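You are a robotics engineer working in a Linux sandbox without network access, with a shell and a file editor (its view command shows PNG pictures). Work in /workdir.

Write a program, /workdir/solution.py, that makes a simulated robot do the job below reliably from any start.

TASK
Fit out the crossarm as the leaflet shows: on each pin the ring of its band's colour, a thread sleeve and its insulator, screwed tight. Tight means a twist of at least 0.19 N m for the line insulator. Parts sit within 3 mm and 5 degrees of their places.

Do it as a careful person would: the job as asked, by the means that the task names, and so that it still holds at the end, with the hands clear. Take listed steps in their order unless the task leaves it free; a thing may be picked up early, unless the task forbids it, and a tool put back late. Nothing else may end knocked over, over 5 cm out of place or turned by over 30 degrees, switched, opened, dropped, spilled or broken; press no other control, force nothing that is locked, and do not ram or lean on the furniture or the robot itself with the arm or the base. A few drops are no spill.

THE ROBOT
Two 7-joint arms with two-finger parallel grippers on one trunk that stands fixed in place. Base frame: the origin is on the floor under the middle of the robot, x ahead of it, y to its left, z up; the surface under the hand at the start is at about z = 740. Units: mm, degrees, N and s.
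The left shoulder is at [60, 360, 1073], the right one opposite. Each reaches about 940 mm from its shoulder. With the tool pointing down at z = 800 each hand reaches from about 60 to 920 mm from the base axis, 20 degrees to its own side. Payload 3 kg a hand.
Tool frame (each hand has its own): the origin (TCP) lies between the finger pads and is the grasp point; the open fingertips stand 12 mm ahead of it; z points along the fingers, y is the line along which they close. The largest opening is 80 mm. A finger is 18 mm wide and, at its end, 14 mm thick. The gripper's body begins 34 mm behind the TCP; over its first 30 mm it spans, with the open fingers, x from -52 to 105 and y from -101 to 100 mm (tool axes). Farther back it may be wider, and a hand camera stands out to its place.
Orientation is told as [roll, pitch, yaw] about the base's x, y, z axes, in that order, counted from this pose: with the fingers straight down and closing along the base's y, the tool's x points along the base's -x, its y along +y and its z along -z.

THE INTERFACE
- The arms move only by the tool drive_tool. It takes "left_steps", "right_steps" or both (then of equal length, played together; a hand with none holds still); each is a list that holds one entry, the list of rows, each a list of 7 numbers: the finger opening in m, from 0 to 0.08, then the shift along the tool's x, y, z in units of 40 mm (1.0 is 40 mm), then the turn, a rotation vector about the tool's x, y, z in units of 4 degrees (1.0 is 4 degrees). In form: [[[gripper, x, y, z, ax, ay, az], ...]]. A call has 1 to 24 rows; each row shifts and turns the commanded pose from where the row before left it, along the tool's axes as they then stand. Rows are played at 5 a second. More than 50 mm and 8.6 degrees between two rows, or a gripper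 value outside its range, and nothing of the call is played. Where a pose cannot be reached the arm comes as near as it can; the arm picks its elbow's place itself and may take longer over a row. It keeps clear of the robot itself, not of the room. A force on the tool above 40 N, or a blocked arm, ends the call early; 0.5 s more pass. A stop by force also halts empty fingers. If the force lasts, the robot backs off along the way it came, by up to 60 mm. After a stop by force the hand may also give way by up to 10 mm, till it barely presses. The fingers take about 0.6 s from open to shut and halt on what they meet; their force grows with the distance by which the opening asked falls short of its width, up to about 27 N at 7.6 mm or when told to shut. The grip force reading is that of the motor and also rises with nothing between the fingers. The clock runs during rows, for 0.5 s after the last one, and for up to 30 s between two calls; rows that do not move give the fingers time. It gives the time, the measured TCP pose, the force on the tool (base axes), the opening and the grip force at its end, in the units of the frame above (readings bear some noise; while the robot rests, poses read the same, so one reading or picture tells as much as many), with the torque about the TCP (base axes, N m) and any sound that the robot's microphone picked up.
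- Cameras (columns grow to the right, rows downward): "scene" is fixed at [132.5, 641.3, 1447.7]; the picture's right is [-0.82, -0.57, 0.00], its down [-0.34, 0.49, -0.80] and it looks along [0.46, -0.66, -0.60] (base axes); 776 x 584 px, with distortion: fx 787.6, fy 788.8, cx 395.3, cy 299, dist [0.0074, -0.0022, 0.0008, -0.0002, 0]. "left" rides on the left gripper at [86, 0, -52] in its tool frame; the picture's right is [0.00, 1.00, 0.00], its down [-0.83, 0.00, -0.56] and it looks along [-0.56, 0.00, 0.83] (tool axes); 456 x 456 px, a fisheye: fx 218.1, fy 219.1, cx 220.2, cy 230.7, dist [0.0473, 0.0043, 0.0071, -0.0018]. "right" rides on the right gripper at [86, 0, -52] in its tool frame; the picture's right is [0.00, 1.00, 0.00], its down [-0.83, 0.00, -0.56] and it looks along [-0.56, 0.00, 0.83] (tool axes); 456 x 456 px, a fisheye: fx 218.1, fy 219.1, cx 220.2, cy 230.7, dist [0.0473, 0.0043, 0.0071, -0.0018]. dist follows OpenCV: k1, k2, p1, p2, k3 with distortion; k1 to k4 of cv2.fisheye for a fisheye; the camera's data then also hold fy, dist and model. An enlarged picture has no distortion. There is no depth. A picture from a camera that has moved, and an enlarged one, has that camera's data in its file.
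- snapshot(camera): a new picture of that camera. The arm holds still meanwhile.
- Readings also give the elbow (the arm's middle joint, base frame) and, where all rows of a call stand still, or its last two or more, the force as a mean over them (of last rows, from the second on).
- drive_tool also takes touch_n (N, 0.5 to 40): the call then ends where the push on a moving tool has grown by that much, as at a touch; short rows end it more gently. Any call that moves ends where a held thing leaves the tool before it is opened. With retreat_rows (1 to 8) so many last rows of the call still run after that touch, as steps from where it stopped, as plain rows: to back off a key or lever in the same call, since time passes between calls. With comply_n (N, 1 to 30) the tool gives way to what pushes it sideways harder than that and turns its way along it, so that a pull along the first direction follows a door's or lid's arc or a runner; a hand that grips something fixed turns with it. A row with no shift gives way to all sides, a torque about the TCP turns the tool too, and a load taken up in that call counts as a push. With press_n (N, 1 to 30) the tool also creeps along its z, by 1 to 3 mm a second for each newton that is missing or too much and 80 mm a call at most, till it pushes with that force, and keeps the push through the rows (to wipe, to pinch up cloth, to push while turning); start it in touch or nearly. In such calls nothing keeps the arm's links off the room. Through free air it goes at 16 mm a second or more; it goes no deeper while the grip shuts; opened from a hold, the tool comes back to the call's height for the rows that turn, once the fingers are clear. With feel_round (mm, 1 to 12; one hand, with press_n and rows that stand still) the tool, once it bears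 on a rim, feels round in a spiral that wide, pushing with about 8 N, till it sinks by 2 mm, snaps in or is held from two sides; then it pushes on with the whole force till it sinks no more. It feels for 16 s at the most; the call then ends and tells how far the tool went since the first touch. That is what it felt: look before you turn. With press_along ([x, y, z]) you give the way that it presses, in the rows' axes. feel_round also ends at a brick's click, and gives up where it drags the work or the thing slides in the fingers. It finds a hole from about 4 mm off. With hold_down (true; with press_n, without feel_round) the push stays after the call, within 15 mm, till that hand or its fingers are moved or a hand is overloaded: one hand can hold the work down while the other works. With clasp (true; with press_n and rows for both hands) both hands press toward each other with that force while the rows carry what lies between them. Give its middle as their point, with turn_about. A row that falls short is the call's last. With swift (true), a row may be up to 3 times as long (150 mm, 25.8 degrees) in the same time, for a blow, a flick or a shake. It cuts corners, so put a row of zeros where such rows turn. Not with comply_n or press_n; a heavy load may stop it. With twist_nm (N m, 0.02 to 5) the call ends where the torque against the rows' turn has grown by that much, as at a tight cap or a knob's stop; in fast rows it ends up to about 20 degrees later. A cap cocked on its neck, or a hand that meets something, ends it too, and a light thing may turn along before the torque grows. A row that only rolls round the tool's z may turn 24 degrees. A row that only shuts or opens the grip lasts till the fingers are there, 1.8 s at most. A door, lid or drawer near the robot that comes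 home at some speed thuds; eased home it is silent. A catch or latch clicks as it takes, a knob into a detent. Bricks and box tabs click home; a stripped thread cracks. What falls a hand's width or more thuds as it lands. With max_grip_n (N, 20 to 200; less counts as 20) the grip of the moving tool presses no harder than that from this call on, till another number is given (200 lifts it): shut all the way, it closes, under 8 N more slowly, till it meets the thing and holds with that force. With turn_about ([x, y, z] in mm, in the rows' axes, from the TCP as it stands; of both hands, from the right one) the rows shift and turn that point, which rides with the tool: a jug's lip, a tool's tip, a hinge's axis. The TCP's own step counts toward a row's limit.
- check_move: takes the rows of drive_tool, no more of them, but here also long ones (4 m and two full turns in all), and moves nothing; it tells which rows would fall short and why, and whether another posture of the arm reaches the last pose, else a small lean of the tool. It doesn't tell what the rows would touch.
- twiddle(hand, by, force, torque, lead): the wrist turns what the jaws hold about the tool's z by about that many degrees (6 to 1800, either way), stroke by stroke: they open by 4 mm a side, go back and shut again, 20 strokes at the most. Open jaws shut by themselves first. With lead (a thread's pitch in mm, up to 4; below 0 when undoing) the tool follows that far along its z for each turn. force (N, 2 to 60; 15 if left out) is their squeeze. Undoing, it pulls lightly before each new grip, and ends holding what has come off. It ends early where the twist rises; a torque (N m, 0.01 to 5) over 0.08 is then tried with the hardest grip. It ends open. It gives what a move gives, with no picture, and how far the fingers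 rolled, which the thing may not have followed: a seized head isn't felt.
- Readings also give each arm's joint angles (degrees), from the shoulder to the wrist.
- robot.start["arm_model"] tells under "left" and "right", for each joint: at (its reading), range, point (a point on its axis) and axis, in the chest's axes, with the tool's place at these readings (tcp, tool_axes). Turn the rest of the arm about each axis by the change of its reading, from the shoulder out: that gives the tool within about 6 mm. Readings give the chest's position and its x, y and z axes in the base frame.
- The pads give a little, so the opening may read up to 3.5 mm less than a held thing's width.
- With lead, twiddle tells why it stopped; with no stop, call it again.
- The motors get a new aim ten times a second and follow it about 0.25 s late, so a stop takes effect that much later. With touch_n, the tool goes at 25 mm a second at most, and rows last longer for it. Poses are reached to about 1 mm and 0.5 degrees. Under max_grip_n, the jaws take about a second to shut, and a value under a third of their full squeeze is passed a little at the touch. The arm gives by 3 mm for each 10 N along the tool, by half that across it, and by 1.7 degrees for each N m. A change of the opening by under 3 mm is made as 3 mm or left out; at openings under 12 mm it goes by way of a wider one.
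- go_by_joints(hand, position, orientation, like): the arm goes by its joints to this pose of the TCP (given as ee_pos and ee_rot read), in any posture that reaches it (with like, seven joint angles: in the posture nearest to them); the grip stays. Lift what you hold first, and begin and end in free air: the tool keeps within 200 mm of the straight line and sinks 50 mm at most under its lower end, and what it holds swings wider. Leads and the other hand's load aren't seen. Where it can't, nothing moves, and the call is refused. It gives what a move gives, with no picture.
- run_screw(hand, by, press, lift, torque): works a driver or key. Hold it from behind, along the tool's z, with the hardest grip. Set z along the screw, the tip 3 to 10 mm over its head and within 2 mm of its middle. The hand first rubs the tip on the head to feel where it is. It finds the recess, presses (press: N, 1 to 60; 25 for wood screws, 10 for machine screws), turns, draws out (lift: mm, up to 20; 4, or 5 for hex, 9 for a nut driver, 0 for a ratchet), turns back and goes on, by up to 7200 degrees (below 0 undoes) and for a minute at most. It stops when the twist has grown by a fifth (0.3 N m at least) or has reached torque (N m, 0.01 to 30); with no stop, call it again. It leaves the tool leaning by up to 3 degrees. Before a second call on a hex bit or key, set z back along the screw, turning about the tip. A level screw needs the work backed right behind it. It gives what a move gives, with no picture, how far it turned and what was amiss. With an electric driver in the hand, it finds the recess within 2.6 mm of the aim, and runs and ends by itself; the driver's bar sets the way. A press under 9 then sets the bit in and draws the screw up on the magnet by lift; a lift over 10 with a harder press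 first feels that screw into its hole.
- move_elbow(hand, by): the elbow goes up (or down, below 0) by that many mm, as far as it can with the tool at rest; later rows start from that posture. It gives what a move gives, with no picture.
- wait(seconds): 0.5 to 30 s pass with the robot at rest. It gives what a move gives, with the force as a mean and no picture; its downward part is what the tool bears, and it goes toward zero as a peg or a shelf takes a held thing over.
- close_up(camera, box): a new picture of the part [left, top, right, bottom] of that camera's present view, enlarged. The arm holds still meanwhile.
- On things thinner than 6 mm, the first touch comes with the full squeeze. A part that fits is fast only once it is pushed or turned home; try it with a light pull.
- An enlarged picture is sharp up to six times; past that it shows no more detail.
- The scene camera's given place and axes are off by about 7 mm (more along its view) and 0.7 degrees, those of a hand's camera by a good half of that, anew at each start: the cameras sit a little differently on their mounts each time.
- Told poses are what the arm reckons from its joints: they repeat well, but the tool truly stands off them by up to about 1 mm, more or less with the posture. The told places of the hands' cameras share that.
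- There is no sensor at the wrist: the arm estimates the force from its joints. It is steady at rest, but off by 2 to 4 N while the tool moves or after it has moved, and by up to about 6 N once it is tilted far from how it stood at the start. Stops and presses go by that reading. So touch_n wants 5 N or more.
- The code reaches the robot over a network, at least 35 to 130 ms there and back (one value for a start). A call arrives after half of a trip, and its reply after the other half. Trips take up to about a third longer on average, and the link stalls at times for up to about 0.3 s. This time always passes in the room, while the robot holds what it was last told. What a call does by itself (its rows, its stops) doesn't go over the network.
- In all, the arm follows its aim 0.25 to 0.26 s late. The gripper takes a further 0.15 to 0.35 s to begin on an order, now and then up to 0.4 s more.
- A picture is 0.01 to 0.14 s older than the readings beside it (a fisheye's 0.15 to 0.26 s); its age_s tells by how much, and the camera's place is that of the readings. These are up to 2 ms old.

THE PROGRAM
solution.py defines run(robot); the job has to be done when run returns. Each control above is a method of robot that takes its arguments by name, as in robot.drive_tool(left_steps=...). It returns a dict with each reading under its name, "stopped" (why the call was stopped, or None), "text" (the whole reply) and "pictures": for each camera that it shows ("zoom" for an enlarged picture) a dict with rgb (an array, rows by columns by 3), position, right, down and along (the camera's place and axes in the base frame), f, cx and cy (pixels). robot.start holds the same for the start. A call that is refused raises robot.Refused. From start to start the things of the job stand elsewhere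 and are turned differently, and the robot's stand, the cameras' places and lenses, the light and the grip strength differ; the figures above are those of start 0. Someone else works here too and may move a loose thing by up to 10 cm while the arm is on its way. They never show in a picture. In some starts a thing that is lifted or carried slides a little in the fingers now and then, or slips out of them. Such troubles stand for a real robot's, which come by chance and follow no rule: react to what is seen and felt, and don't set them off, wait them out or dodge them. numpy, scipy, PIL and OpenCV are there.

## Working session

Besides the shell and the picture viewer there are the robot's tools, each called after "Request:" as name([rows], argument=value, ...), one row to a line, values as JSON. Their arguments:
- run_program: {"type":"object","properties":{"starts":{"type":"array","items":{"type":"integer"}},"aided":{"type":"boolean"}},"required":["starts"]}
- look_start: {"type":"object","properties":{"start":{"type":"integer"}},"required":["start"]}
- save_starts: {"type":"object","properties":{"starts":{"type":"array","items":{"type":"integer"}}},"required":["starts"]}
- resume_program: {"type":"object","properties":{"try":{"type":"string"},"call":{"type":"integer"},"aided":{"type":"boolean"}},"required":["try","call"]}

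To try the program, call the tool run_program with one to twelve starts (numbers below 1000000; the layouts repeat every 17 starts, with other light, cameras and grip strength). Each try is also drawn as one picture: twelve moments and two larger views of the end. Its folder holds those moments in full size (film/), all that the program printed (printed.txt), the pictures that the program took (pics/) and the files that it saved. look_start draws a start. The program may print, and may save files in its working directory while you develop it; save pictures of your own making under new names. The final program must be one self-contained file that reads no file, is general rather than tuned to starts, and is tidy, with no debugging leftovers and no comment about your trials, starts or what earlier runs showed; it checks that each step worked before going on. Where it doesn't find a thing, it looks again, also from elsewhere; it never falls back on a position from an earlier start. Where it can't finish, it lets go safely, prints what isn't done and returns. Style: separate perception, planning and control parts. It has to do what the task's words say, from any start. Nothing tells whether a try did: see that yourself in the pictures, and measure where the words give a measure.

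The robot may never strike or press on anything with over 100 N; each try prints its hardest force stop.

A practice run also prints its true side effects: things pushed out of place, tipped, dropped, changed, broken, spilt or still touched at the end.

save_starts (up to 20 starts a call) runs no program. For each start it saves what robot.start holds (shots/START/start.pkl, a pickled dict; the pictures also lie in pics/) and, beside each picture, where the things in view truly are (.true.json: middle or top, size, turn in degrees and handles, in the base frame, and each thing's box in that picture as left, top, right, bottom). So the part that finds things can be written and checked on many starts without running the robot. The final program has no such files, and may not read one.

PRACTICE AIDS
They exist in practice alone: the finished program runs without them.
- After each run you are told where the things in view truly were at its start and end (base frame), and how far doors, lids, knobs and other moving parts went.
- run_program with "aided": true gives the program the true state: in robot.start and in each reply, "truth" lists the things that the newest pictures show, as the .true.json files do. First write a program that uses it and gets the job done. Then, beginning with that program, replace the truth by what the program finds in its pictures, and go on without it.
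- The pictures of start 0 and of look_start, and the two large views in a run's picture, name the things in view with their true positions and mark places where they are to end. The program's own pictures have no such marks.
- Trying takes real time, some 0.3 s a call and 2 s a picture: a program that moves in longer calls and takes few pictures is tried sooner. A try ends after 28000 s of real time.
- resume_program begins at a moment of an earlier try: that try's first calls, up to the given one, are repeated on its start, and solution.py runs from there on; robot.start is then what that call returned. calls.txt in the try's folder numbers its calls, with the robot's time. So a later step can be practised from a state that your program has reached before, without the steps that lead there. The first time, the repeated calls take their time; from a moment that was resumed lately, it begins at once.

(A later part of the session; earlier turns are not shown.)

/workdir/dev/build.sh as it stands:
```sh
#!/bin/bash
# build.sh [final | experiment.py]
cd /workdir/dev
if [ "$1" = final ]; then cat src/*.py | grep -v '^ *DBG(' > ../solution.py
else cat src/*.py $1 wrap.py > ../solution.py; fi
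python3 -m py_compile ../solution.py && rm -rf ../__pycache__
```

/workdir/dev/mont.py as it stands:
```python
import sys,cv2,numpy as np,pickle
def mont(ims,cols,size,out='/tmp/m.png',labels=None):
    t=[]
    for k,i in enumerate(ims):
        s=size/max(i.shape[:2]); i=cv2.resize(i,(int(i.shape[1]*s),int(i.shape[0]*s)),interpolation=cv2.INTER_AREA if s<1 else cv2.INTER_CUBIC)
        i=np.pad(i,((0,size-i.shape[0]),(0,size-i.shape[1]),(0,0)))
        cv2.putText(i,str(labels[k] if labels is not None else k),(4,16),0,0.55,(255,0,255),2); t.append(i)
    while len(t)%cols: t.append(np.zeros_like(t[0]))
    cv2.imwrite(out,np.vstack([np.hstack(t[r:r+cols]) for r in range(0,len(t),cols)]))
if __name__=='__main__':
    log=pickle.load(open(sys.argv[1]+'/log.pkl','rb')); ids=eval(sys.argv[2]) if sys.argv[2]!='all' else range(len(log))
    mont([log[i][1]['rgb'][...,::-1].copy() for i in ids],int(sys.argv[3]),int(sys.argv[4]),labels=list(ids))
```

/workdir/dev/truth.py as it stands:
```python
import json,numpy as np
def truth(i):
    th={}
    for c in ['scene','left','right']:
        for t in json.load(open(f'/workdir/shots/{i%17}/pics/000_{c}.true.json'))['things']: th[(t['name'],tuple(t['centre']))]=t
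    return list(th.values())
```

```bash
cd /workdir; ls runs/048_start202/pics | sed -n 120,150p | tr '\n' ' '; cat dev/wrap.py; cat dev/exp_near.py; cat dev/rp.py | head -70; cp solution.py dev/final_v2.py
```

```text
243_zoom.png 246_right.json 246_right.png 247_zoom.json 247_zoom.png 258_zoom.json 258_zoom.png 265_zoom.json 265_zoom.png 269_left.json 269_left.png 270_zoom.json 270_zoom.png 278_zoom.json 278_zoom.png 284_zoom.json 284_zoom.png 295_zoom.json 295_zoom.png 299_right.json 299_right.png 300_zoom.json 300_zoom.png 308_zoom.json 308_zoom.png 323_right.json 323_right.png 326_zoom.json 326_zoom.png 335_zoom.json 335_zoom.png 

# ---- development wrapper
import pickle as _pk, sys as _sys, time as _time, traceback as _tb
class _Logged:
    def __init__(s, robot):
        s._r = robot; s.start = robot.start; s.Refused = robot.Refused; s.log = [("start", {}, s._slim(robot.start))]
    def _slim(s, r):
        r = dict(r); r["pictures"] = {c: {k: v for k, v in p.items() if k != "rgb"} for c, p in r.get("pictures", {}).items()}; return r
    def __getattr__(s, name):
        def f(**k):
            try: r = getattr(s._r, name)(**k)
            except s.Refused as e:
                s.log.append((name, k, {"refused": str(e)})); raise
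            s.log.append((name, k, s._slim(r))); return r
        return f
_run = run
_L = None
def DBG(*a):
    _f.write("[%d] " % (len(_L.log) - 1) + " ".join(str(np.round(x, 2)) if isinstance(x, (np.ndarray, float, np.floating)) else str(x) for x in a) + "\n"); _f.flush()
def run(robot):
    global _L, _f
    _L = _Logged(robot); _f = open("debug.txt", "w")
    try: _run(_L)
    finally: _pk.dump(_L.log, open("calls.pkl", "wb"))
def TRUE(point, kind=""):
    th = [t for t in _L.log[-1][2].get("truth", []) if kind in t["name"]]
    if not th: return "T:-"
    t = min(th, key=lambda t: np.linalg.norm(np.array(t["centre"]) - point))
    return "T:%s/%s" % (np.round(np.array(t["centre"]) - point, 1).tolist(), t["tilt"])
Arm.force = property(lambda s: s._read("contact_force"))

def run(robot):
    st = dict(robot.start); st["pictures"] = {h: robot.snapshot(camera=h)["pictures"][h] for h in HANDS}; robot.start = st
    job = Job(robot)
    pins=[Pin(c,Pose(np.array([620,320-200*i,740.]),turn(UP,-90))) for i,c in enumerate(BAND_COLOURS)]
    for p in pins: p.seen_by={h:p.pose for h in HANDS}; p.mounted=['ring','sleeve']; p.done=['ring','sleeve']
    for p in pins[:3]: p.mounted.append('insulator'); p.done.append('insulator')
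    del pins[3].seen_by['left']
    b=job.bench=Bench(pins); b.leaflet=Pose(np.array([816,9,740.]),turn(UP,1))
    job.arms['right'].mount=np.array([-0.01, 1.36, 2.18, 0.45, -0.58, 0.08]); job.arms['left'].mount=np.array([-5.36, 1.49, 3.05, 0.15, -0.48, 0.42])
    job.learn_bench=lambda: None
    print(job.do())
import glob,pickle,time,sys,os
from mont import mont
from truth import truth
def DBG(*a): pass
def TRUE(*a): pass
for f in sorted(glob.glob('/workdir/dev/src/*.py')): exec(compile(open(f).read(),f,'exec'))
np.set_printoptions(precision=3,suppress=True,linewidth=170)
def rot(rpy): return Rotation.from_euler('xyz',rpy,degrees=True).as_matrix()@TOOL_DOWN
def calls(d):
    log=pickle.load(open(d+'/calls.pkl','rb'))
    files={}
    for f in sorted(glob.glob(d+'/pics/*.png'),key=lambda f:int(os.path.basename(f).split('_')[0])): files.setdefault(f[:-4].split('_')[-1],[]).append(f)
    for i,(n,k,r) in enumerate(log):
        for c,p in r.get('pictures',{}).items():
            p['file']=files[c].pop(0); p['rgb']=cv2.imread(p['file'])[...,::-1].copy()
    return log
def views_of(d,mounts=None):
    out={};tc={}
    for i,(n,k,r) in enumerate(calls(d)):
        if 'left_ee_pos' in r: last=r
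        if n in('snapshot','close_up') and k['camera']!='scene':
            h=k['camera'];p=list(r['pictures'].values())[0]
            v=View(p,Pose(np.array(last[h+'_ee_pos']),rot(last[h+'_ee_rot'])),last[h+'_grip_width'],mounts[h] if mounts else np.zeros(6),tc.get(h) if n=='close_up' else None)
            tc[h]=v.table_colour; v.hand=h; v.call=i; out[i]=v
    return out
COL={'yellow':(0,255,255),'green':(0,255,0),'blue':(255,0,0),'red':(0,0,255),'orange':(0,140,255),'brown':(20,50,120),'white':(255,255,255)}
def classes(v):
    o=np.zeros_like(v.rgb)
    for k in list(COL)[::-1]: o[v.looks_like(k)>.5]=COL[k]
    return o
def bgr(v): return v.rgb[...,::-1].copy()
def draw(im,v,pieces,col=(255,0,255)):
    cv2.drawContours(im,cv2.findContours(v.silhouette(pieces).astype(np.uint8),cv2.RETR_LIST,1)[0],-1,col,1); return im
import re
def mounts_of(d):
    t=open(d+'/debug.txt').read()
    ms=re.findall(r'calibrate \[([^\]]*)\]',t)
    ms=[np.array(m.split(),float)[:6] for m in ms]
    return {'right':ms[0],'left':ms[-1]}
def dbg(d,key):
    return [(int(l[1:l.index(']')]),l.strip()) for l in open(d+'/debug.txt') if l.startswith('[') and l.split(' ',1)[1].startswith(key)]
def holds(name):
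    for o in pickle.load(open('/workdir/dev/holds_%s.pkl'%name,'rb')):
        p,a,b,w,m,tc=o['view']; yield {**o,'view':View(p,Pose(a,b),w,m,tc),'hold':Pose(*o['hold'])}
import json
CAM_IN_TOOL=Pose(np.array([86.,0,-52]),Rotation.from_matrix(np.array([[0,1,0],[-.83,0,-.56],[-.56,0,.83]]).T).as_matrix())
def file_view(f,mount,opening=80,tc=None):
    p=json.load(open(f[:-4]+'.json')); p['rgb']=cv2.imread(f)[...,::-1].copy()
    cam=Pose(np.array(p['position'],float),Rotation.from_matrix(np.array([p['right'],p['down'],p['along']]).T).as_matrix())
    return View(p,cam@CAM_IN_TOOL.inverse(),opening,mount,tc)
```

View /workdir/runs/048_start202/film.png

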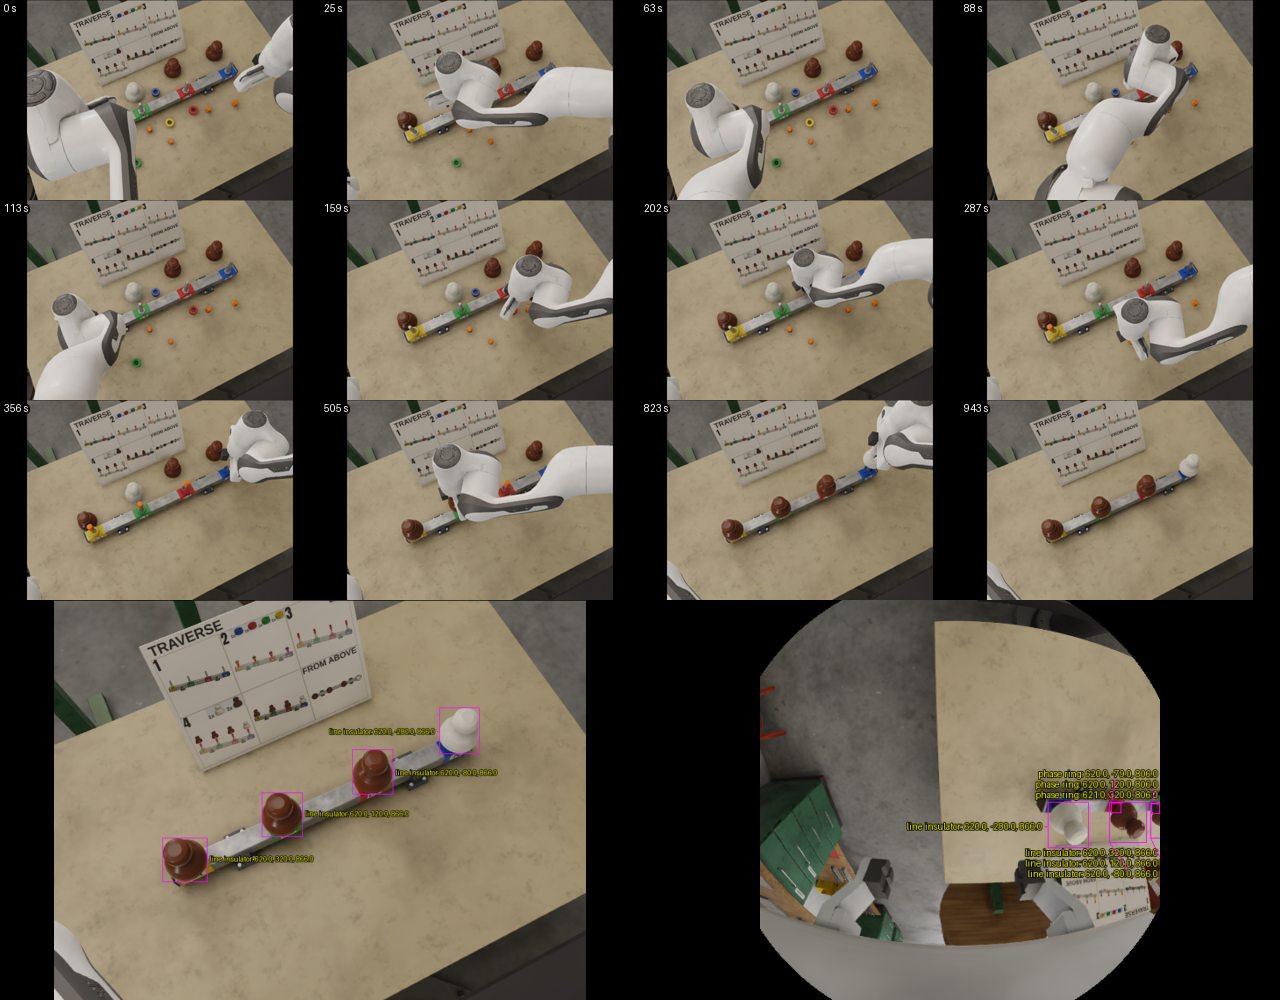

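```bash
cd /workdir/dev; ./build.sh; cat stops.py; cat t20.py
```

```text
import pickle,glob,sys
for d in sorted(glob.glob('/workdir/runs/%s_*'%sys.argv[1])):
    log=pickle.load(open(d+'/calls.pkl','rb')); prev=None
    for i,(n,k,r) in enumerate(log):
        s=[l for l in r.get('text','').split('\n') if l.startswith('stops so')]
        if s and s!=prev:
            h='right' if 'right_steps' in k or k.get('hand')=='right' else 'left'
            print(d[-12:],i,n,{x:y for x,y in k.items() if 'steps' not in x},len(k.get(h+'_steps',[[]])[0]),r[h+'_ee_pos'],r[h+'_grip_width'],s[0][13:]); prev=s
import pickle,sys,numpy as np
log=pickle.load(open('/workdir/runs/'+sys.argv[1]+'/calls.pkl','rb'))
a,b=int(sys.argv[2]),int(sys.argv[3])
for i in range(a,b+1):
    n,k,r=log[i]
    if n in('close_up','snapshot','check_move'): continue
    h='right' if 'right_steps' in k or k.get('hand')=='right' or k.get('camera')=='right' else 'left'
    p=np.array(r.get(h+'_ee_pos'))
    t=[(x['name'].split()[-1][:3],x['centre'],x['tilt']) for x in r.get('truth',[]) if np.linalg.norm(np.array(x['centre'][:2])-p[:2])<30 and ('ring' not in x['name'] or len(sys.argv)>4)]
    print(i,n[:5],{x:y for x,y in k.items() if 'steps' not in x and x!='hand'} or '',*p,r.get(h+'_ee_rot'),r.get(h+'_grip_width'),r.get(h+'_contact_force'),r.get(h+'_moment'),(r.get('stopped') or '')[:20],[l for l in r.get('text','').split('\n') if 'sound' in l or 'heard' in l] or '',t)
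```

Request:
run_program(starts=[200,201,202], aided=true)

```text
start 200: the program ran to its end; ended at 889 s after 329 calls; force stops 0; side effects: none; picture: runs/049_start200/film.png
truly, at the start (base frame, mm): phase ring middle [729.0, -64.0, 748.0], turned -51.0 degrees; thread sleeve middle [497.0, 65.0, 755.0], turned -110.0 degrees; phase ring middle [536.0, 403.0, 748.0], turned 43.0 degrees; thread sleeve middle [788.0, -131.0, 755.0], turned -109.0 degrees; phase ring middle [579.0, 180.0, 748.0], turned 160.0 degrees; thread sleeve middle [560.0, 50.0, 755.0], turned 76.0 degrees; phase ring middle [743.0, 22.0, 748.0], turned 37.0 degrees; thread sleeve middle [541.0, 120.0, 755.0], turned -125.0 degrees; line insulator middle [776.0, 492.0, 782.0], turned 6.0 degrees; line insulator middle [379.0, -117.0, 782.0], turned 146.0 degrees; line insulator middle [817.0, -247.0, 782.0], turned 48.0 degrees; line insulator middle [727.0, 241.0, 782.0], turned -91.0 degrees
truly, at the end (base frame, mm): phase ring middle [620.0, 220.0, 806.0], turned -19.0 degrees; thread sleeve middle [620.0, -180.0, 867.0], turned -124.0 degrees; phase ring middle [620.0, 21.0, 806.0], turned 57.0 degrees; phase ring middle [620.0, -180.0, 806.0], turned -75.0 degrees; line insulator middle [620.0, 420.0, 866.0], turned -2.0 degrees; line insulator middle [620.0, 220.0, 866.0], turned -174.0 degrees; line insulator middle [620.0, 20.0, 866.0], turned 73.0 degrees; line insulator middle [620.0, -180.0, 866.0], turned 105.0 degrees
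done

start 201: the program ran to its end; ended at 791 s after 305 calls; force stops 0; side effects: none; picture: runs/049_start201/film.png
truly, at the start (base frame, mm): phase ring middle [491.0, -17.0, 748.0], turned -85.0 degrees; thread sleeve middle [617.0, 16.0, 755.0], turned -60.0 degrees; phase ring middle [651.0, 167.0, 748.0], turned -72.0 degrees; thread sleeve middle [405.0, 143.0, 755.0], turned 47.0 degrees; phase ring middle [524.0, 166.0, 748.0], turned 56.0 degrees; thread sleeve middle [533.0, 92.0, 755.0], turned -173.0 degrees; phase ring middle [450.0, -131.0, 748.0], turned 40.0 degrees; thread sleeve middle [684.0, 37.0, 755.0], turned -14.0 degrees; line insulator middle [725.0, 434.0, 782.0], turned -54.0 degrees; line insulator middle [680.0, -112.0, 782.0], turned -57.0 degrees; line insulator middle [840.0, -231.0, 782.0], turned -120.0 degrees; line insulator middle [441.0, 351.0, 782.0], turned 106.0 degrees
truly, at the end (base frame, mm): phase ring middle [570.0, 370.0, 806.0], turned -127.0 degrees; thread sleeve middle [570.0, -230.0, 867.0], turned 1.0 degrees; phase ring middle [570.0, 169.0, 806.0], turned 49.0 degrees; thread sleeve middle [571.0, 370.0, 867.0], turned 79.0 degrees; phase ring middle [570.0, -30.0, 806.0], turned -13.0 degrees; phase ring middle [569.0, -230.0, 806.0], turned 58.0 degrees; line insulator middle [570.0, 370.0, 866.0], turned -50.0 degrees; line insulator middle [570.0, 170.0, 866.0], turned -33.0 degrees; line insulator middle [570.0, -30.0, 866.0], turned -96.0 degrees; line insulator middle [441.0, 351.0, 782.0], turned 106.0 degrees
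setback: the insulator is out of sight
setback: the insulator is out of sight
setback: the insulator is out of sight
setback: the insulator is out of sight
setback: the insulator is out of sight
setback: the insulator is out of sight
setback: the insulator is out of sight
setback: the insulator is out of sight
setback: the insulator is out of sight
setback: the insulator is out of sight
setback: the insulator is out of sight
setback: the insulator is out of sight
setback: the insulator is out of sight
setback: the insulator is out of sight
setback: the insulator is out of sight
setback: the insulator is out of sight
setback: the insulator is out of sight
setback: the insulator is out of sight
setback: the insulator is out of sight
setback: the insulator is out of sight
setback: the insulator is out of sight
setback: the insulator is out of sight
setback: the insulator is out of sight
setback: the insulator is out of sight
setback: the insulator is out of sight
setback: the insulator is out of sight
setback: the insulator is out of sight
not done: the insulator on the blue pin

start 202: the program ran to its end; ended at 1101 s after 474 calls; force stops 0; side effects: none; picture: runs/049_start202/film.png
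truly, at the start (base frame, mm): phase ring middle [536.0, 34.0, 748.0], turned -81.0 degrees; thread sleeve middle [464.0, 65.0, 755.0], turned 87.0 degrees; phase ring middle [448.0, 225.0, 748.0], turned 50.0 degrees; thread sleeve middle [545.0, 122.0, 755.0], turned 51.0 degrees; phase ring middle [541.0, -79.0, 748.0], turned 31.0 degrees; thread sleeve middle [489.0, -252.0, 755.0], turned -137.0 degrees; phase ring middle [684.0, 28.0, 748.0], turned -1.0 degrees; thread sleeve middle [514.0, -137.0, 755.0], turned -5.0 degrees; line insulator middle [691.0, 338.0, 782.0], turned 145.0 degrees; line insulator middle [749.0, -87.0, 782.0], turned 105.0 degrees; line insulator middle [740.0, -294.0, 782.0], turned -37.0 degrees; line insulator middle [720.0, 112.0, 782.0], turned -79.0 degrees
truly, at the end (base frame, mm): phase ring middle [620.0, 319.0, 806.0], turned -136.0 degrees; phase ring middle [619.0, 120.0, 806.0], turned 25.0 degrees; phase ring middle [620.0, -80.0, 806.0], turned 89.0 degrees; thread sleeve middle [620.0, -281.0, 867.0], turned -121.0 degrees; phase ring middle [620.0, -280.0, 806.0], turned 34.0 degrees; line insulator middle [620.0, 320.0, 866.0], turned 126.0 degrees; line insulator middle [620.0, 120.0, 866.0], turned 143.0 degrees; line insulator middle [620.0, -80.0, 866.0], turned -11.0 degrees; line insulator middle [720.0, 112.0, 782.0], turned -79.0 degrees
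not done: the insulator on the blue pin
```

```bash
cd /workdir/runs; tail -42 049_start202/debug.txt | cut -c1-220; echo; tail -36 049_start201/debug.txt | cut -c1-200 | head -14; grep -n "calibrate" 049_start20[12]/debug.txt | cut -c1-300; grep -n "DBG(" ../dev/src/f_job.py | cut -c1-200
```

```text
[351] no move
[358] examine white [ 1.34 -0.54  0.  ] [719.45 112.26 782.5 ] 0.85 T:[0.6, -0.3, -0.5]/0
[358] no move
[363] examine white [-1.58  0.48  0.  ] [721.03 111.78 782.5 ] 0.69 T:[-1.0, 0.2, -0.5]/0
[363] no move
[369] examine white [ 1.88 -0.39  0.  ] [719.14 112.17 782.5 ] 0.88 T:[0.9, -0.2, -0.5]/0
[369] no move
[374] examine white [-2.07  0.18  0.  ] [721.21 111.99 782.5 ] 0.71 T:[-1.2, 0.0, -0.5]/0
[374] no move
[380] examine white [ 1.79 -0.67  0.  ] [719.42 112.65 782.5 ] 0.77 T:[0.6, -0.7, -0.5]/0
[380] no move
[385] examine white [-1.23  1.1   0.  ] [720.65 111.56 782.5 ] 0.66 T:[-0.7, 0.4, -0.5]/0
[385] no move
[391] examine white [ 1.14 -0.58  0.  ] [719.51 112.13 782.5 ] 0.81 T:[0.5, -0.1, -0.5]/0
[391] no move
[396] examine white [-1.27  0.47  0.  ] [720.78 111.67 782.5 ] 0.6 T:[-0.8, 0.3, -0.5]/0
[399] examine2 [720.65 111.59 782.5 ] [0. 0. 1.] 0.67 T:[-0.6, 0.4, -0.5]/0
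[399] no move
[406] examine white [ 1.7  -1.05  0.  ] [718.95 112.64 782.5 ] 0.81 T:[1.1, -0.6, -0.5]/0
[406] no move
[411] examine white [-2.21  0.92  0.  ] [721.16 111.72 782.5 ] 0.62 T:[-1.2, 0.3, -0.5]/0
[414] examine2 [720.88 111.82 782.5 ] [0. 0. 1.] 0.67 T:[-0.9, 0.2, -0.5]/0
[414] no move
[421] examine white [ 1.86 -0.47  0.  ] [719.02 112.29 782.5 ] 0.85 T:[1.0, -0.3, -0.5]/0
[421] no move
[426] examine white [-2.07 -0.    0.  ] [721.09 112.3  782.5 ] 0.7 T:[-1.1, -0.3, -0.5]/0
[426] no move
[432] examine white [1.61 0.08 0.  ] [719.48 112.22 782.5 ] 0.83 T:[0.5, -0.2, -0.5]/0
[432] no move
[437] examine white [-1.43  0.28  0.  ] [720.91 111.94 782.5 ] 0.65 T:[-0.9, 0.1, -0.5]/0
[440] examine2 [720.59 112.01 782.5 ] [0. 0. 1.] 0.68 T:[-0.6, -0.0, -0.5]/0
[440] no move
[447] examine white [ 1.48 -0.53  0.  ] [719.11 112.54 782.5 ] 0.82 T:[0.9, -0.5, -0.5]/0
[447] no move
[452] examine white [-1.84  0.79  0.  ] [720.95 111.75 782.5 ] 0.6 T:[-0.9, 0.2, -0.5]/0
[455] examine2 [720.59 111.91 782.5 ] [0. 0. 1.] 0.62 T:[-0.6, 0.1, -0.5]/0
[455] no move
[463] examine white [ 1.45 -0.87  0.  ] [719.15 112.77 782.5 ] 0.77 T:[0.9, -0.8, -0.5]/0
[463] no move
[468] examine white [-1.9   1.07  0.  ] [721.05 111.7  782.5 ] 0.58 T:[-1.0, 0.3, -0.5]/0
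[471] examine2 [720.41 111.71 782.5 ] [0. 0. 1.] 0.64 T:[-0.4, 0.3, -0.5]/0
[471] no move

[282] fit held 0.63 0.66
[282] hold brown 0.93 [0. 0. 0.] 0  T:[0.1, 0.2, -0.4]/0 0
[288] lowered insulator 0.5 [-1.6  0.6 -3.2]
[293] on pin q 0.83
[293] on pin insulator 11.5 T:[0.5, -0.6, 12.5]/0
[297] twiddle ['time_s: 756.6', 'fingers rolled: 1080.0', 'strokes: 7'] [570.  -29.8 889.5]
[299] twiddle ['time_s: 780.8', 'fingers rolled: 1.0', 'strokes: 2', 'stopped: the twist at the wrist rose to the torque asked for'] [570.1 -29.6 889.5]
[303] on pin q 0.8
[303] on pin insulator 0.5 T:[0.5, -0.6, 0.5]/0
[305] TROUBLE work_on ['blue', 'insulator'] the insulator is out of sight 
[305] TROUBLE work_on ['blue', 'insulator'] the insulator is out of sight 
[305] TROUBLE work_on ['blue', 'insulator'] the insulator is out of sight 
[305] TROUBLE work_on ['blue', 'insulator'] the insulator is out of sight 
[305] TROUBLE work_on ['blue', 'insulator'] the insulator is out of sight 
049_start201/debug.txt:1:[36] calibrate [ 0.01 -1.15 -4.45  0.37  0.03 -0.19  0.34 -0.5  -1.2  -1.04 -1.13 -0.59
049_start201/debug.txt:3:[56] calibrate [-3.   -0.95  1.19  0.16  0.23 -0.11 -0.37 -0.37  1.5  -0.57  0.41 -0.35
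049_start202/debug.txt:1:[36] calibrate [-0.11 -0.4  -2.6   0.17 -0.32 -0.65  0.66  0.18 -0.14  0.23  0.91  0.16
049_start202/debug.txt:3:[56] calibrate [-0.42 -1.97  0.72  0.39  0.17  0.36  0.23 -0.09 -1.23 -0.06 -0.84 -0.59
89:        DBG("parts", [(p.colour, p.middle[:2].round().tolist(), round(float(p.quality), 2)) for p in self.bench.parts])
154:        DBG("examine", part.colour, part.middle - fitted.middle, fitted.middle, fitted.quality, TRUE(fitted.middle))
158:            DBG("examine2", fitted.middle, fitted.pose.axis, fitted.quality, TRUE(fitted.middle))
175:        DBG("hold", held.colour, seen.quality, seen.middle - held.middle, round(angle_between(seen.pose.axis, held.pose.axis)), "MOVED" * (seen is not held), TRUE(arm.pose.apply(held.middle)), rou
188:            DBG("on pin", kind, height and height - SEAT_Z[kind], TRUE(at_height(place, SEAT_Z[kind] + HEIGHT[kind] / 2), kind))
205:        DBG("drag", move.part.colour, move.cost, move.opening, shift, TRUE(move.part.middle))
208:        DBG("dragged", arm.pose.origin - move.release.origin, arm.force, TRUE(move.part.middle))
216:        DBG("pick", arm.hand, move.part.colour, move.cost, arm.width, arm.pose.origin - move.grip.origin, round(angle_between(move.grip.axis, -UP)), move.release and round(angle_between(move.relea
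257:        DBG("lowered", held.kind, short_by(), arm.force)
260:            DBG("felt", held.kind, short_by(), arm.force)
280:            DBG("drawn up", arm.pose.origin[2] - move.grip.origin[2])
336:            DBG("no move")
395:            DBG("TROUBLE", action.__name__, [getattr(a, "colour", a) for a in arguments], trouble, "" if isinstance(trouble, Trouble) else _tb.format_exc())
```

```bash
cd /workdir; cat > solution.py <<'EOF'
import numpy as np
def run(robot):
    s = robot.start
    print(s["text"][:1500])
    for t in s.get("truth", []):
        if "insul" in t["name"] or "sleeve" in t["name"]: print(t["name"], t["centre"], t.get("tilt"))
    robot.snapshot(camera="scene")
    r = robot.snapshot(camera="right")
    for t in r.get("truth", []):
        print(t["name"], t["centre"], t.get("tilt"))
EOF
```

```text
(no output)
```

Request:
resume_program(try="048_start202", call=275, aided=true)

```text
start 202: the program ran to its end; ended at 532 s after 2 calls; force stops 1, the hardest at 535 N; side effects: none; picture: runs/050_start202/film.png
truly, at the start (base frame, mm): phase ring middle [536.0, 34.0, 748.0], turned -81.0 degrees; thread sleeve middle [464.0, 65.0, 755.0], turned 87.0 degrees; phase ring middle [448.0, 225.0, 748.0], turned 50.0 degrees; thread sleeve middle [545.0, 122.0, 755.0], turned 51.0 degrees; phase ring middle [541.0, -79.0, 748.0], turned 31.0 degrees; thread sleeve middle [489.0, -252.0, 755.0], turned -137.0 degrees; phase ring middle [684.0, 28.0, 748.0], turned -1.0 degrees; thread sleeve middle [514.0, -137.0, 755.0], turned -5.0 degrees; line insulator middle [691.0, 338.0, 782.0], turned 145.0 degrees; line insulator middle [749.0, -87.0, 782.0], turned 105.0 degrees; line insulator middle [740.0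, -294.0, 782.0], turned -37.0 degrees; line insulator middle [720.0, 112.0, 782.0], turned -79.0 degrees
truly, at the end (base frame, mm): phase ring middle [621.0, 320.0, 806.0], turned -103.0 degrees; thread sleeve middle [619.0, 120.0, 867.0], turned 94.0 degrees; phase ring middle [620.0, 120.0, 806.0], turned 31.0 degrees; thread sleeve middle [621.0, 320.0, 867.0], turned 7.0 degrees; phase ring middle [620.0, -79.0, 806.0], turned 91.0 degrees; thread sleeve middle [620.0, -280.0, 867.0], turned -121.0 degrees; phase ring middle [620.0, -281.0, 806.0], turned 43.0 degrees; thread sleeve middle [620.0, -80.0, 867.0], turned 56.0 degrees; line insulator middle [620.0, 320.0, 866.0], turned 136.0 degrees; line insulator middle [620.0, 120.0, 878.0], turned 154.0 degrees; line insulator middle [740.0, -294.0, 782.0], turned -37.0 degrees; line insulator middle [720.0, 112.0, 782.0], turned -79.0 degrees; leaflet middle [914.0, 20.0, 873.0], turned -90.0 degrees
time_s: 532.1
left_ee_pos: [449.7, 540.1, 1098.6]
left_ee_rot: [-0.2, -0.1, 0.0]
left_contact_force: [0.8, -0.1, 0.3]
left_moment: [-0.04, 0.15, -0.07]
left_grip_width: 72.6
left_grasp_force: 0.0
left_joint angles: [-26.6, -21.8, 1.6, 137.4, 0.9, 64.4, -25.6]
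left_elbow: [23.8, 340.0, 1397.0]
right_ee_pos: [623.0, 116.7, 956.1]
right_ee_rot: [0.1, 0.4, 83.4]
right_contact_force: [1.1, 1.4, -0.3]
right_moment: [-0.27, 0.2, 0.1]
right_grip_width: 0.0
right_grasp_force: 22.1
right_joint angles: [14.4, 47.7, 38.5, 73.7, -29.9, 68.9, -29.0]
right_elbow: [316.2, -241.0, 1238.0]
right joints allow a turn about the tool's z of: [160.0, -190.0]
chest position: [0.1, -0.0, 1073.1]
chest axes: [[1.0, -0.0001, -0.0001], [0.0001, 1.0, 0.0], [0.0001, 0.0, 1.0]]
stops so far: 1, the hardest at 535 N
thread sleeve [619.0, 120.0, 867.0] 0
thread sleeve [621.0, 320.0, 867.0] 0
thread sleeve [620.0, -280.0, 867.0] 0
thread sleeve [620.0, -80.0, 867.0] 0
line insulator [620.0, 320.0, 866.0] 0
line insulator [620.0, 120.0, 878.0] 0
line insulator [740.0, -294.0, 782.0] 0
line insulator [720.0, 112.0, 782.0] 0
phase ring [621.0, 320.0, 806.0] 0
thread sleeve [619.0, 120.0, 867.0] 0
phase ring [620.0, 120.0, 806.0] 0
thread sleeve [621.0, 320.0, 867.0] 0
phase ring [620.0, -79.0, 806.0] 0
thread sleeve [620.0, -280.0, 867.0] 0
phase ring [620.0, -281.0, 806.0] 0
thread sleeve [620.0, -80.0, 867.0] 0
line insulator [620.0, 320.0, 866.0] 0
line insulator [620.0, 120.0, 878.0] 0
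line insulator [740.0, -294.0, 782.0] 0
line insulator [720.0, 112.0, 782.0] 0
leaflet [914.0, 20.0, 873.0] 0
```

Request:
resume_program(try="048_start202", call=274, aided=true)

```text
start 202: the program ran to its end; ended at 531 s after 2 calls; force stops 1, the hardest at 535 N; side effects: arm insulator2 is still touched; picture: runs/051_start202/film.png
truly, at the start (base frame, mm): phase ring middle [536.0, 34.0, 748.0], turned -81.0 degrees; thread sleeve middle [464.0, 65.0, 755.0], turned 87.0 degrees; phase ring middle [448.0, 225.0, 748.0], turned 50.0 degrees; thread sleeve middle [545.0, 122.0, 755.0], turned 51.0 degrees; phase ring middle [541.0, -79.0, 748.0], turned 31.0 degrees; thread sleeve middle [489.0, -252.0, 755.0], turned -137.0 degrees; phase ring middle [684.0, 28.0, 748.0], turned -1.0 degrees; thread sleeve middle [514.0, -137.0, 755.0], turned -5.0 degrees; line insulator middle [691.0, 338.0, 782.0], turned 145.0 degrees; line insulator middle [749.0, -87.0, 782.0], turned 105.0 degrees; line insulator middle [740.0, -294.0, 782.0], turned -37.0 degrees; line insulator middle [720.0, 112.0, 782.0], turned -79.0 degrees
truly, at the end (base frame, mm): phase ring middle [621.0, 320.0, 806.0], turned -103.0 degrees; thread sleeve middle [619.0, 120.0, 867.0], turned 94.0 degrees; phase ring middle [620.0, 120.0, 806.0], turned 31.0 degrees; thread sleeve middle [621.0, 320.0, 867.0], turned 7.0 degrees; phase ring middle [620.0, -79.0, 806.0], turned 91.0 degrees; thread sleeve middle [620.0, -280.0, 867.0], turned -121.0 degrees; phase ring middle [620.0, -281.0, 806.0], turned 43.0 degrees; thread sleeve middle [620.0, -80.0, 867.0], turned 56.0 degrees; line insulator middle [620.0, 320.0, 866.0], turned 136.0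 degrees; line insulator middle [620.0, 120.0, 878.0], turned 154.0 degrees; line insulator middle [740.0, -294.0, 782.0], turned -37.0 degrees; line insulator middle [720.0, 112.0, 782.0], turned -79.0 degrees; leaflet middle [914.0, 20.0, 873.0], turned -90.0 degrees
time_s: 531.0
left_ee_pos: [449.0, 540.4, 1098.8]
left_ee_rot: [-0.2, -0.2, 0.0]
left_contact_force: [0.2, -1.2, -0.4]
left_mean force: [0.09, -0.97, -0.05]
left_moment: [0.09, 0.04, -0.06]
left_grip_width: 72.6
left_grasp_force: 0.0
left_joint angles: [-26.7, -21.9, 1.6, 137.4, 0.9, 64.4, -25.6]
left_elbow: [23.9, 340.1, 1397.1]
right_ee_pos: [611.9, 124.7, 932.3]
right_ee_rot: [-1.8, -1.5, 82.5]
right_contact_force: [-3.9, 3.7, 7.3]
right_mean force: [-2.45, 2.85, 8.28]
right_moment: [-0.1, 0.13, -0.01]
right_grip_width: 0.0
right_grasp_force: 22.2
right_joint angles: [13.8, 47.1, 38.4, 79.4, -31.5, 61.8, -25.4]
right_elbow: [315.2, -245.0, 1240.9]
right joints allow a turn about the tool's z of: [160.0, -190.0]
the right tool went since the first touch: [-7.8, -0.9, 7.3]
chest position: [-0.3, 0.1, 1073.1]
chest axes: [[1.0, 0.0, 0.0003], [0.0, 1.0, -0.0001], [-0.0003, 0.0001, 1.0]]
stops so far: 1, the hardest at 535 N
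thread sleeve [619.0, 120.0, 867.0] 0
thread sleeve [621.0, 320.0, 867.0] 0
thread sleeve [620.0, -280.0, 867.0] 0
thread sleeve [620.0, -80.0, 867.0] 0
line insulator [620.0, 320.0, 866.0] 0
line insulator [620.0, 120.0, 878.0] 0
line insulator [740.0, -294.0, 782.0] 0
line insulator [720.0, 112.0, 782.0] 0
phase ring [621.0, 320.0, 806.0] 0
thread sleeve [619.0, 120.0, 867.0] 0
phase ring [620.0, 120.0, 806.0] 0
thread sleeve [621.0, 320.0, 867.0] 0
phase ring [620.0, -79.0, 806.0] 0
thread sleeve [620.0, -280.0, 867.0] 0
phase ring [620.0, -281.0, 806.0] 0
thread sleeve [620.0, -80.0, 867.0] 0
line insulator [620.0, 320.0, 866.0] 0
line insulator [620.0, 120.0, 878.0] 0
line insulator [740.0, -294.0, 782.0] 0
line insulator [720.0, 112.0, 782.0] 0
leaflet [914.0, 20.0, 873.0] 0
```

Request:
resume_program(try="048_start202", call=273, aided=true)

```text
start 202: the program ran to its end; ended at 514 s after 2 calls; force stops 1, the hardest at 535 N; side effects: arm insulator2 is still touched; picture: runs/052_start202/film.png
truly, at the start (base frame, mm): phase ring middle [536.0, 34.0, 748.0], turned -81.0 degrees; thread sleeve middle [464.0, 65.0, 755.0], turned 87.0 degrees; phase ring middle [448.0, 225.0, 748.0], turned 50.0 degrees; thread sleeve middle [545.0, 122.0, 755.0], turned 51.0 degrees; phase ring middle [541.0, -79.0, 748.0], turned 31.0 degrees; thread sleeve middle [489.0, -252.0, 755.0], turned -137.0 degrees; phase ring middle [684.0, 28.0, 748.0], turned -1.0 degrees; thread sleeve middle [514.0, -137.0, 755.0], turned -5.0 degrees; line insulator middle [691.0, 338.0, 782.0], turned 145.0 degrees; line insulator middle [749.0, -87.0, 782.0], turned 105.0 degrees; line insulator middle [740.0, -294.0, 782.0], turned -37.0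 degrees; line insulator middle [720.0, 112.0, 782.0], turned -79.0 degrees
truly, at the end (base frame, mm): phase ring middle [621.0, 320.0, 806.0], turned -103.0 degrees; thread sleeve middle [619.0, 120.0, 867.0], turned 94.0 degrees; phase ring middle [620.0, 120.0, 806.0], turned 31.0 degrees; thread sleeve middle [621.0, 320.0, 867.0], turned 7.0 degrees; phase ring middle [620.0, -79.0, 806.0], turned 91.0 degrees; thread sleeve middle [620.0, -280.0, 867.0], turned -121.0 degrees; phase ring middle [620.0, -281.0, 806.0], turned 43.0 degrees; thread sleeve middle [620.0, -80.0, 867.0], turned 56.0 degrees; line insulator middle [620.0, 320.0, 866.0], turned 136.0 degrees; line insulator middle [620.0, 120.0, 878.0], turned 162.0 degrees; line insulator middle [740.0, -294.0, 782.0], turned -37.0 degrees; line insulator middle [720.0, 112.0, 782.0], turned -79.0 degrees; leaflet middle [914.0, 20.0, 873.0], turned -90.0 degrees
time_s: 514.2
left_ee_pos: [449.9, 540.2, 1098.2]
left_ee_rot: [-0.2, -0.1, -0.1]
left_contact_force: [-0.9, -0.3, -0.1]
left_moment: [-0.03, -0.01, -0.14]
left_grip_width: 72.6
left_grasp_force: 0.0
left_joint angles: [-26.7, -21.7, 1.6, 137.4, 0.9, 64.3, -25.6]
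left_elbow: [24.8, 340.0, 1397.0]
right_ee_pos: [621.3, 125.5, 923.6]
right_ee_rot: [-1.5, -0.7, 83.3]
right_contact_force: [-1.4, 2.1, -0.1]
right_moment: [-0.43, 0.02, 0.05]
right_grip_width: 48.8
right_grasp_force: 0.3
right_joint angles: [14.6, 49.7, 38.2, 76.0, -32.5, 63.5, -26.7]
right_elbow: [321.2, -239.0, 1228.0]
right joints allow a turn about the tool's z of: [160.0, -190.0]
chest position: [0.1, -0.0, 1073.1]
chest axes: [[1.0, -0.0001, -0.0001], [0.0001, 1.0, 0.0], [0.0001, 0.0, 1.0]]
stops so far: 1, the hardest at 535 N
stopped in row 7 (right hand): the force on the tool passed its limit at 535 N (the readings are from after the stop); the commanded pose is now the measured one
thread sleeve [619.0, 120.0, 867.0] 0
thread sleeve [621.0, 320.0, 867.0] 0
thread sleeve [620.0, -280.0, 867.0] 0
thread sleeve [620.0, -80.0, 867.0] 0
line insulator [620.0, 320.0, 866.0] 0
line insulator [620.0, 120.0, 878.0] 0
line insulator [740.0, -294.0, 782.0] 0
line insulator [720.0, 112.0, 782.0] 0
phase ring [621.0, 320.0, 806.0] 0
thread sleeve [619.0, 120.0, 867.0] 0
phase ring [620.0, 120.0, 806.0] 0
thread sleeve [621.0, 320.0, 867.0] 0
phase ring [620.0, -79.0, 806.0] 0
thread sleeve [620.0, -280.0, 867.0] 0
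phase ring [620.0, -281.0, 806.0] 0
thread sleeve [620.0, -80.0, 867.0] 0
line insulator [620.0, 320.0, 866.0] 0
line insulator [620.0, 120.0, 878.0] 0
line insulator [740.0, -294.0, 782.0] 0
line insulator [720.0, 112.0, 782.0] 0
leaflet [914.0, 20.0, 873.0] 0
```

Request:
resume_program(try="048_start202", call=272, aided=true)

```text
start 202: the program ran to its end; ended at 512 s after 2 calls; force stops 0; side effects: arm insulator2 is still touched; picture: runs/053_start202/film.png
truly, at the start (base frame, mm): phase ring middle [536.0, 34.0, 748.0], turned -81.0 degrees; thread sleeve middle [464.0, 65.0, 755.0], turned 87.0 degrees; phase ring middle [448.0, 225.0, 748.0], turned 50.0 degrees; thread sleeve middle [545.0, 122.0, 755.0], turned 51.0 degrees; phase ring middle [541.0, -79.0, 748.0], turned 31.0 degrees; thread sleeve middle [489.0, -252.0, 755.0], turned -137.0 degrees; phase ring middle [684.0, 28.0, 748.0], turned -1.0 degrees; thread sleeve middle [514.0, -137.0, 755.0], turned -5.0 degrees; line insulator middle [691.0, 338.0, 782.0], turned 145.0 degrees; line insulator middle [749.0, -87.0, 782.0], turned 105.0 degrees; line insulator middle [740.0, -294.0, 782.0], turned -37.0 degrees; line insulator middle [720.0, 112.0, 782.0], turned -79.0 degrees
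truly, at the end (base frame, mm): phase ring middle [621.0, 320.0, 806.0], turned -103.0 degrees; thread sleeve middle [621.0, 120.0, 867.0], turned 86.0 degrees; phase ring middle [620.0, 120.0, 806.0], turned 31.0 degrees; thread sleeve middle [621.0, 320.0, 867.0], turned 7.0 degrees; phase ring middle [620.0, -79.0, 806.0], turned 91.0 degrees; thread sleeve middle [620.0, -280.0, 867.0], turned -121.0 degrees; phase ring middle [620.0, -281.0, 806.0], turned 43.0 degrees; thread sleeve middle [620.0, -80.0, 867.0], turned 56.0 degrees; line insulator middle [620.0, 320.0, 866.0], turned 136.0 degrees; line insulator middle [621.0, 120.0, 884.0], turned 143.0 degrees; line insulator middle [740.0, -294.0, 782.0], turned -37.0 degrees; line insulator middle [720.0, 112.0, 782.0], turned -79.0 degrees; leaflet middle [914.0, 20.0, 873.0], turned -90.0 degrees
time_s: 512.3
left_ee_pos: [449.6, 539.8, 1099.3]
left_ee_rot: [-0.2, -0.1, 0.0]
left_contact_force: [0.2, 0.5, -0.2]
left_moment: [-0.14, 0.11, -0.09]
left_grip_width: 72.6
left_grasp_force: 0.0
left_joint angles: [-26.7, -21.9, 1.6, 137.3, 0.9, 64.5, -25.6]
left_elbow: [23.8, 339.0, 1397.0]
right_ee_pos: [620.7, 119.7, 908.6]
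right_ee_rot: [-0.3, -0.2, 83.3]
right_contact_force: [1.1, -0.6, -3.4]
right_moment: [-0.18, 0.04, 0.21]
right_grip_width: 49.5
right_grasp_force: 29.0
right_joint angles: [14.1, 50.8, 38.2, 76.3, -32.5, 63.4, -27.1]
right_elbow: [325.2, -241.0, 1223.0]
right joints allow a turn about the tool's z of: [160.0, -190.0]
chest position: [0.0, -0.0, 1073.1]
chest axes: [[1.0, 0.0, 0.0], [0.0, 1.0, 0.0], [0.0, 0.0, 1.0]]
thread sleeve [621.0, 120.0, 867.0] 0
thread sleeve [621.0, 320.0, 867.0] 0
thread sleeve [620.0, -280.0, 867.0] 0
thread sleeve [620.0, -80.0, 867.0] 0
line insulator [620.0, 320.0, 866.0] 0
line insulator [621.0, 120.0, 884.0] 1
line insulator [740.0, -294.0, 782.0] 0
line insulator [720.0, 112.0, 782.0] 0
phase ring [621.0, 320.0, 806.0] 0
thread sleeve [621.0, 120.0, 867.0] 0
phase ring [620.0, 120.0, 806.0] 0
thread sleeve [621.0, 320.0, 867.0] 0
phase ring [620.0, -79.0, 806.0] 0
thread sleeve [620.0, -280.0, 867.0] 0
phase ring [620.0, -281.0, 806.0] 0
thread sleeve [620.0, -80.0, 867.0] 0
line insulator [620.0, 320.0, 866.0] 0
line insulator [621.0, 120.0, 884.0] 1
line insulator [740.0, -294.0, 782.0] 0
line insulator [720.0, 112.0, 782.0] 0
leaflet [914.0, 20.0, 873.0] 0
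```

```bash
cd /workdir/dev; for r in $(ls ../runs | cut -c1-3 | sort -u); do ls ../runs/${r}_*/calls.pkl >/dev/null 2>&1 && python3 stops.py $r 2>/dev/null; done | cut -c1-200
```

```text
s/021_start9 264 twiddle {'hand': 'right', 'by': 1080.0, 'force': 25, 'torque': 0.5, 'lead': 4.0} 0 [669.2, 71.2, 893.8] 49.6  1, the hardest at 40 N
/022_start12 260 twiddle {'hand': 'left', 'by': 1080.0, 'force': 25, 'torque': 0.5, 'lead': 4.0} 0 [620.4, 220.3, 895.1] 49.9  1, the hardest at 40 N
/022_start16 305 drive_tool {'touch_n': 6.0} 21 [569.7, -329.7, 902.4] 49.0  1, the hardest at 42 N
/022_start16 314 twiddle {'hand': 'right', 'by': 1080.0, 'force': 25, 'torque': 0.5, 'lead': 4.0} 0 [570.4, -328.8, 898.3] 49.6  2, the hardest at 42 N
/024_start19 295 drive_tool {} 1 [619.9, 319.4, 903.2] 49.7  1, the hardest at 40 N
/025_start35 232 drive_tool {} 1 [570.2, 419.2, 900.9] 49.8  1, the hardest at 40 N
/025_start37 259 drive_tool {'touch_n': 6.0} 21 [569.9, 370.5, 903.5] 49.5  1, the hardest at 57 N
/032_start46 176 drive_tool {} 1 [614.4, 17.5, 874.6] 32.5  1, the hardest at 52 N
/032_start48 195 drive_tool {} 1 [618.9, 16.0, 763.3] 20.5  1, the hardest at 40 N
/032_start50 288 twiddle {'hand': 'right', 'by': 1080.0, 'torque': 0.5, 'lead': 4.0} 0 [570.3, -130.6, 890.8] 49.9  1, the hardest at 40 N
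/041_start52 18 drive_tool {} 24 [329.4, -117.0, 816.2] 48.9  1, the hardest at 40 N
/041_start52 110 drive_tool {'touch_n': 6.0} 10 [569.9, -180.3, 902.8] 49.7  2, the hardest at 47 N
/042_start58 249 twiddle {'hand': 'left', 'by': 1080.0, 'torque': 0.5, 'lead': 4.0} 0 [620.2, 270.0, 889.0] 49.4  1, the hardest at 40 N
044_start103 401 twiddle {'hand': 'right', 'by': 1080.0, 'torque': 0.5, 'lead': 4.0} 0 [570.3, -179.9, 891.5] 49.0  1, the hardest at 40 N
046_start108 0 start {} 0 [768.0, 202.4, 1010.7] 79.9  1, the hardest at 40 N
047_start116 350 drive_tool {'touch_n': 8.0} 7 [570.4, -229.6, 900.3] 49.1  1, the hardest at 43 N
```

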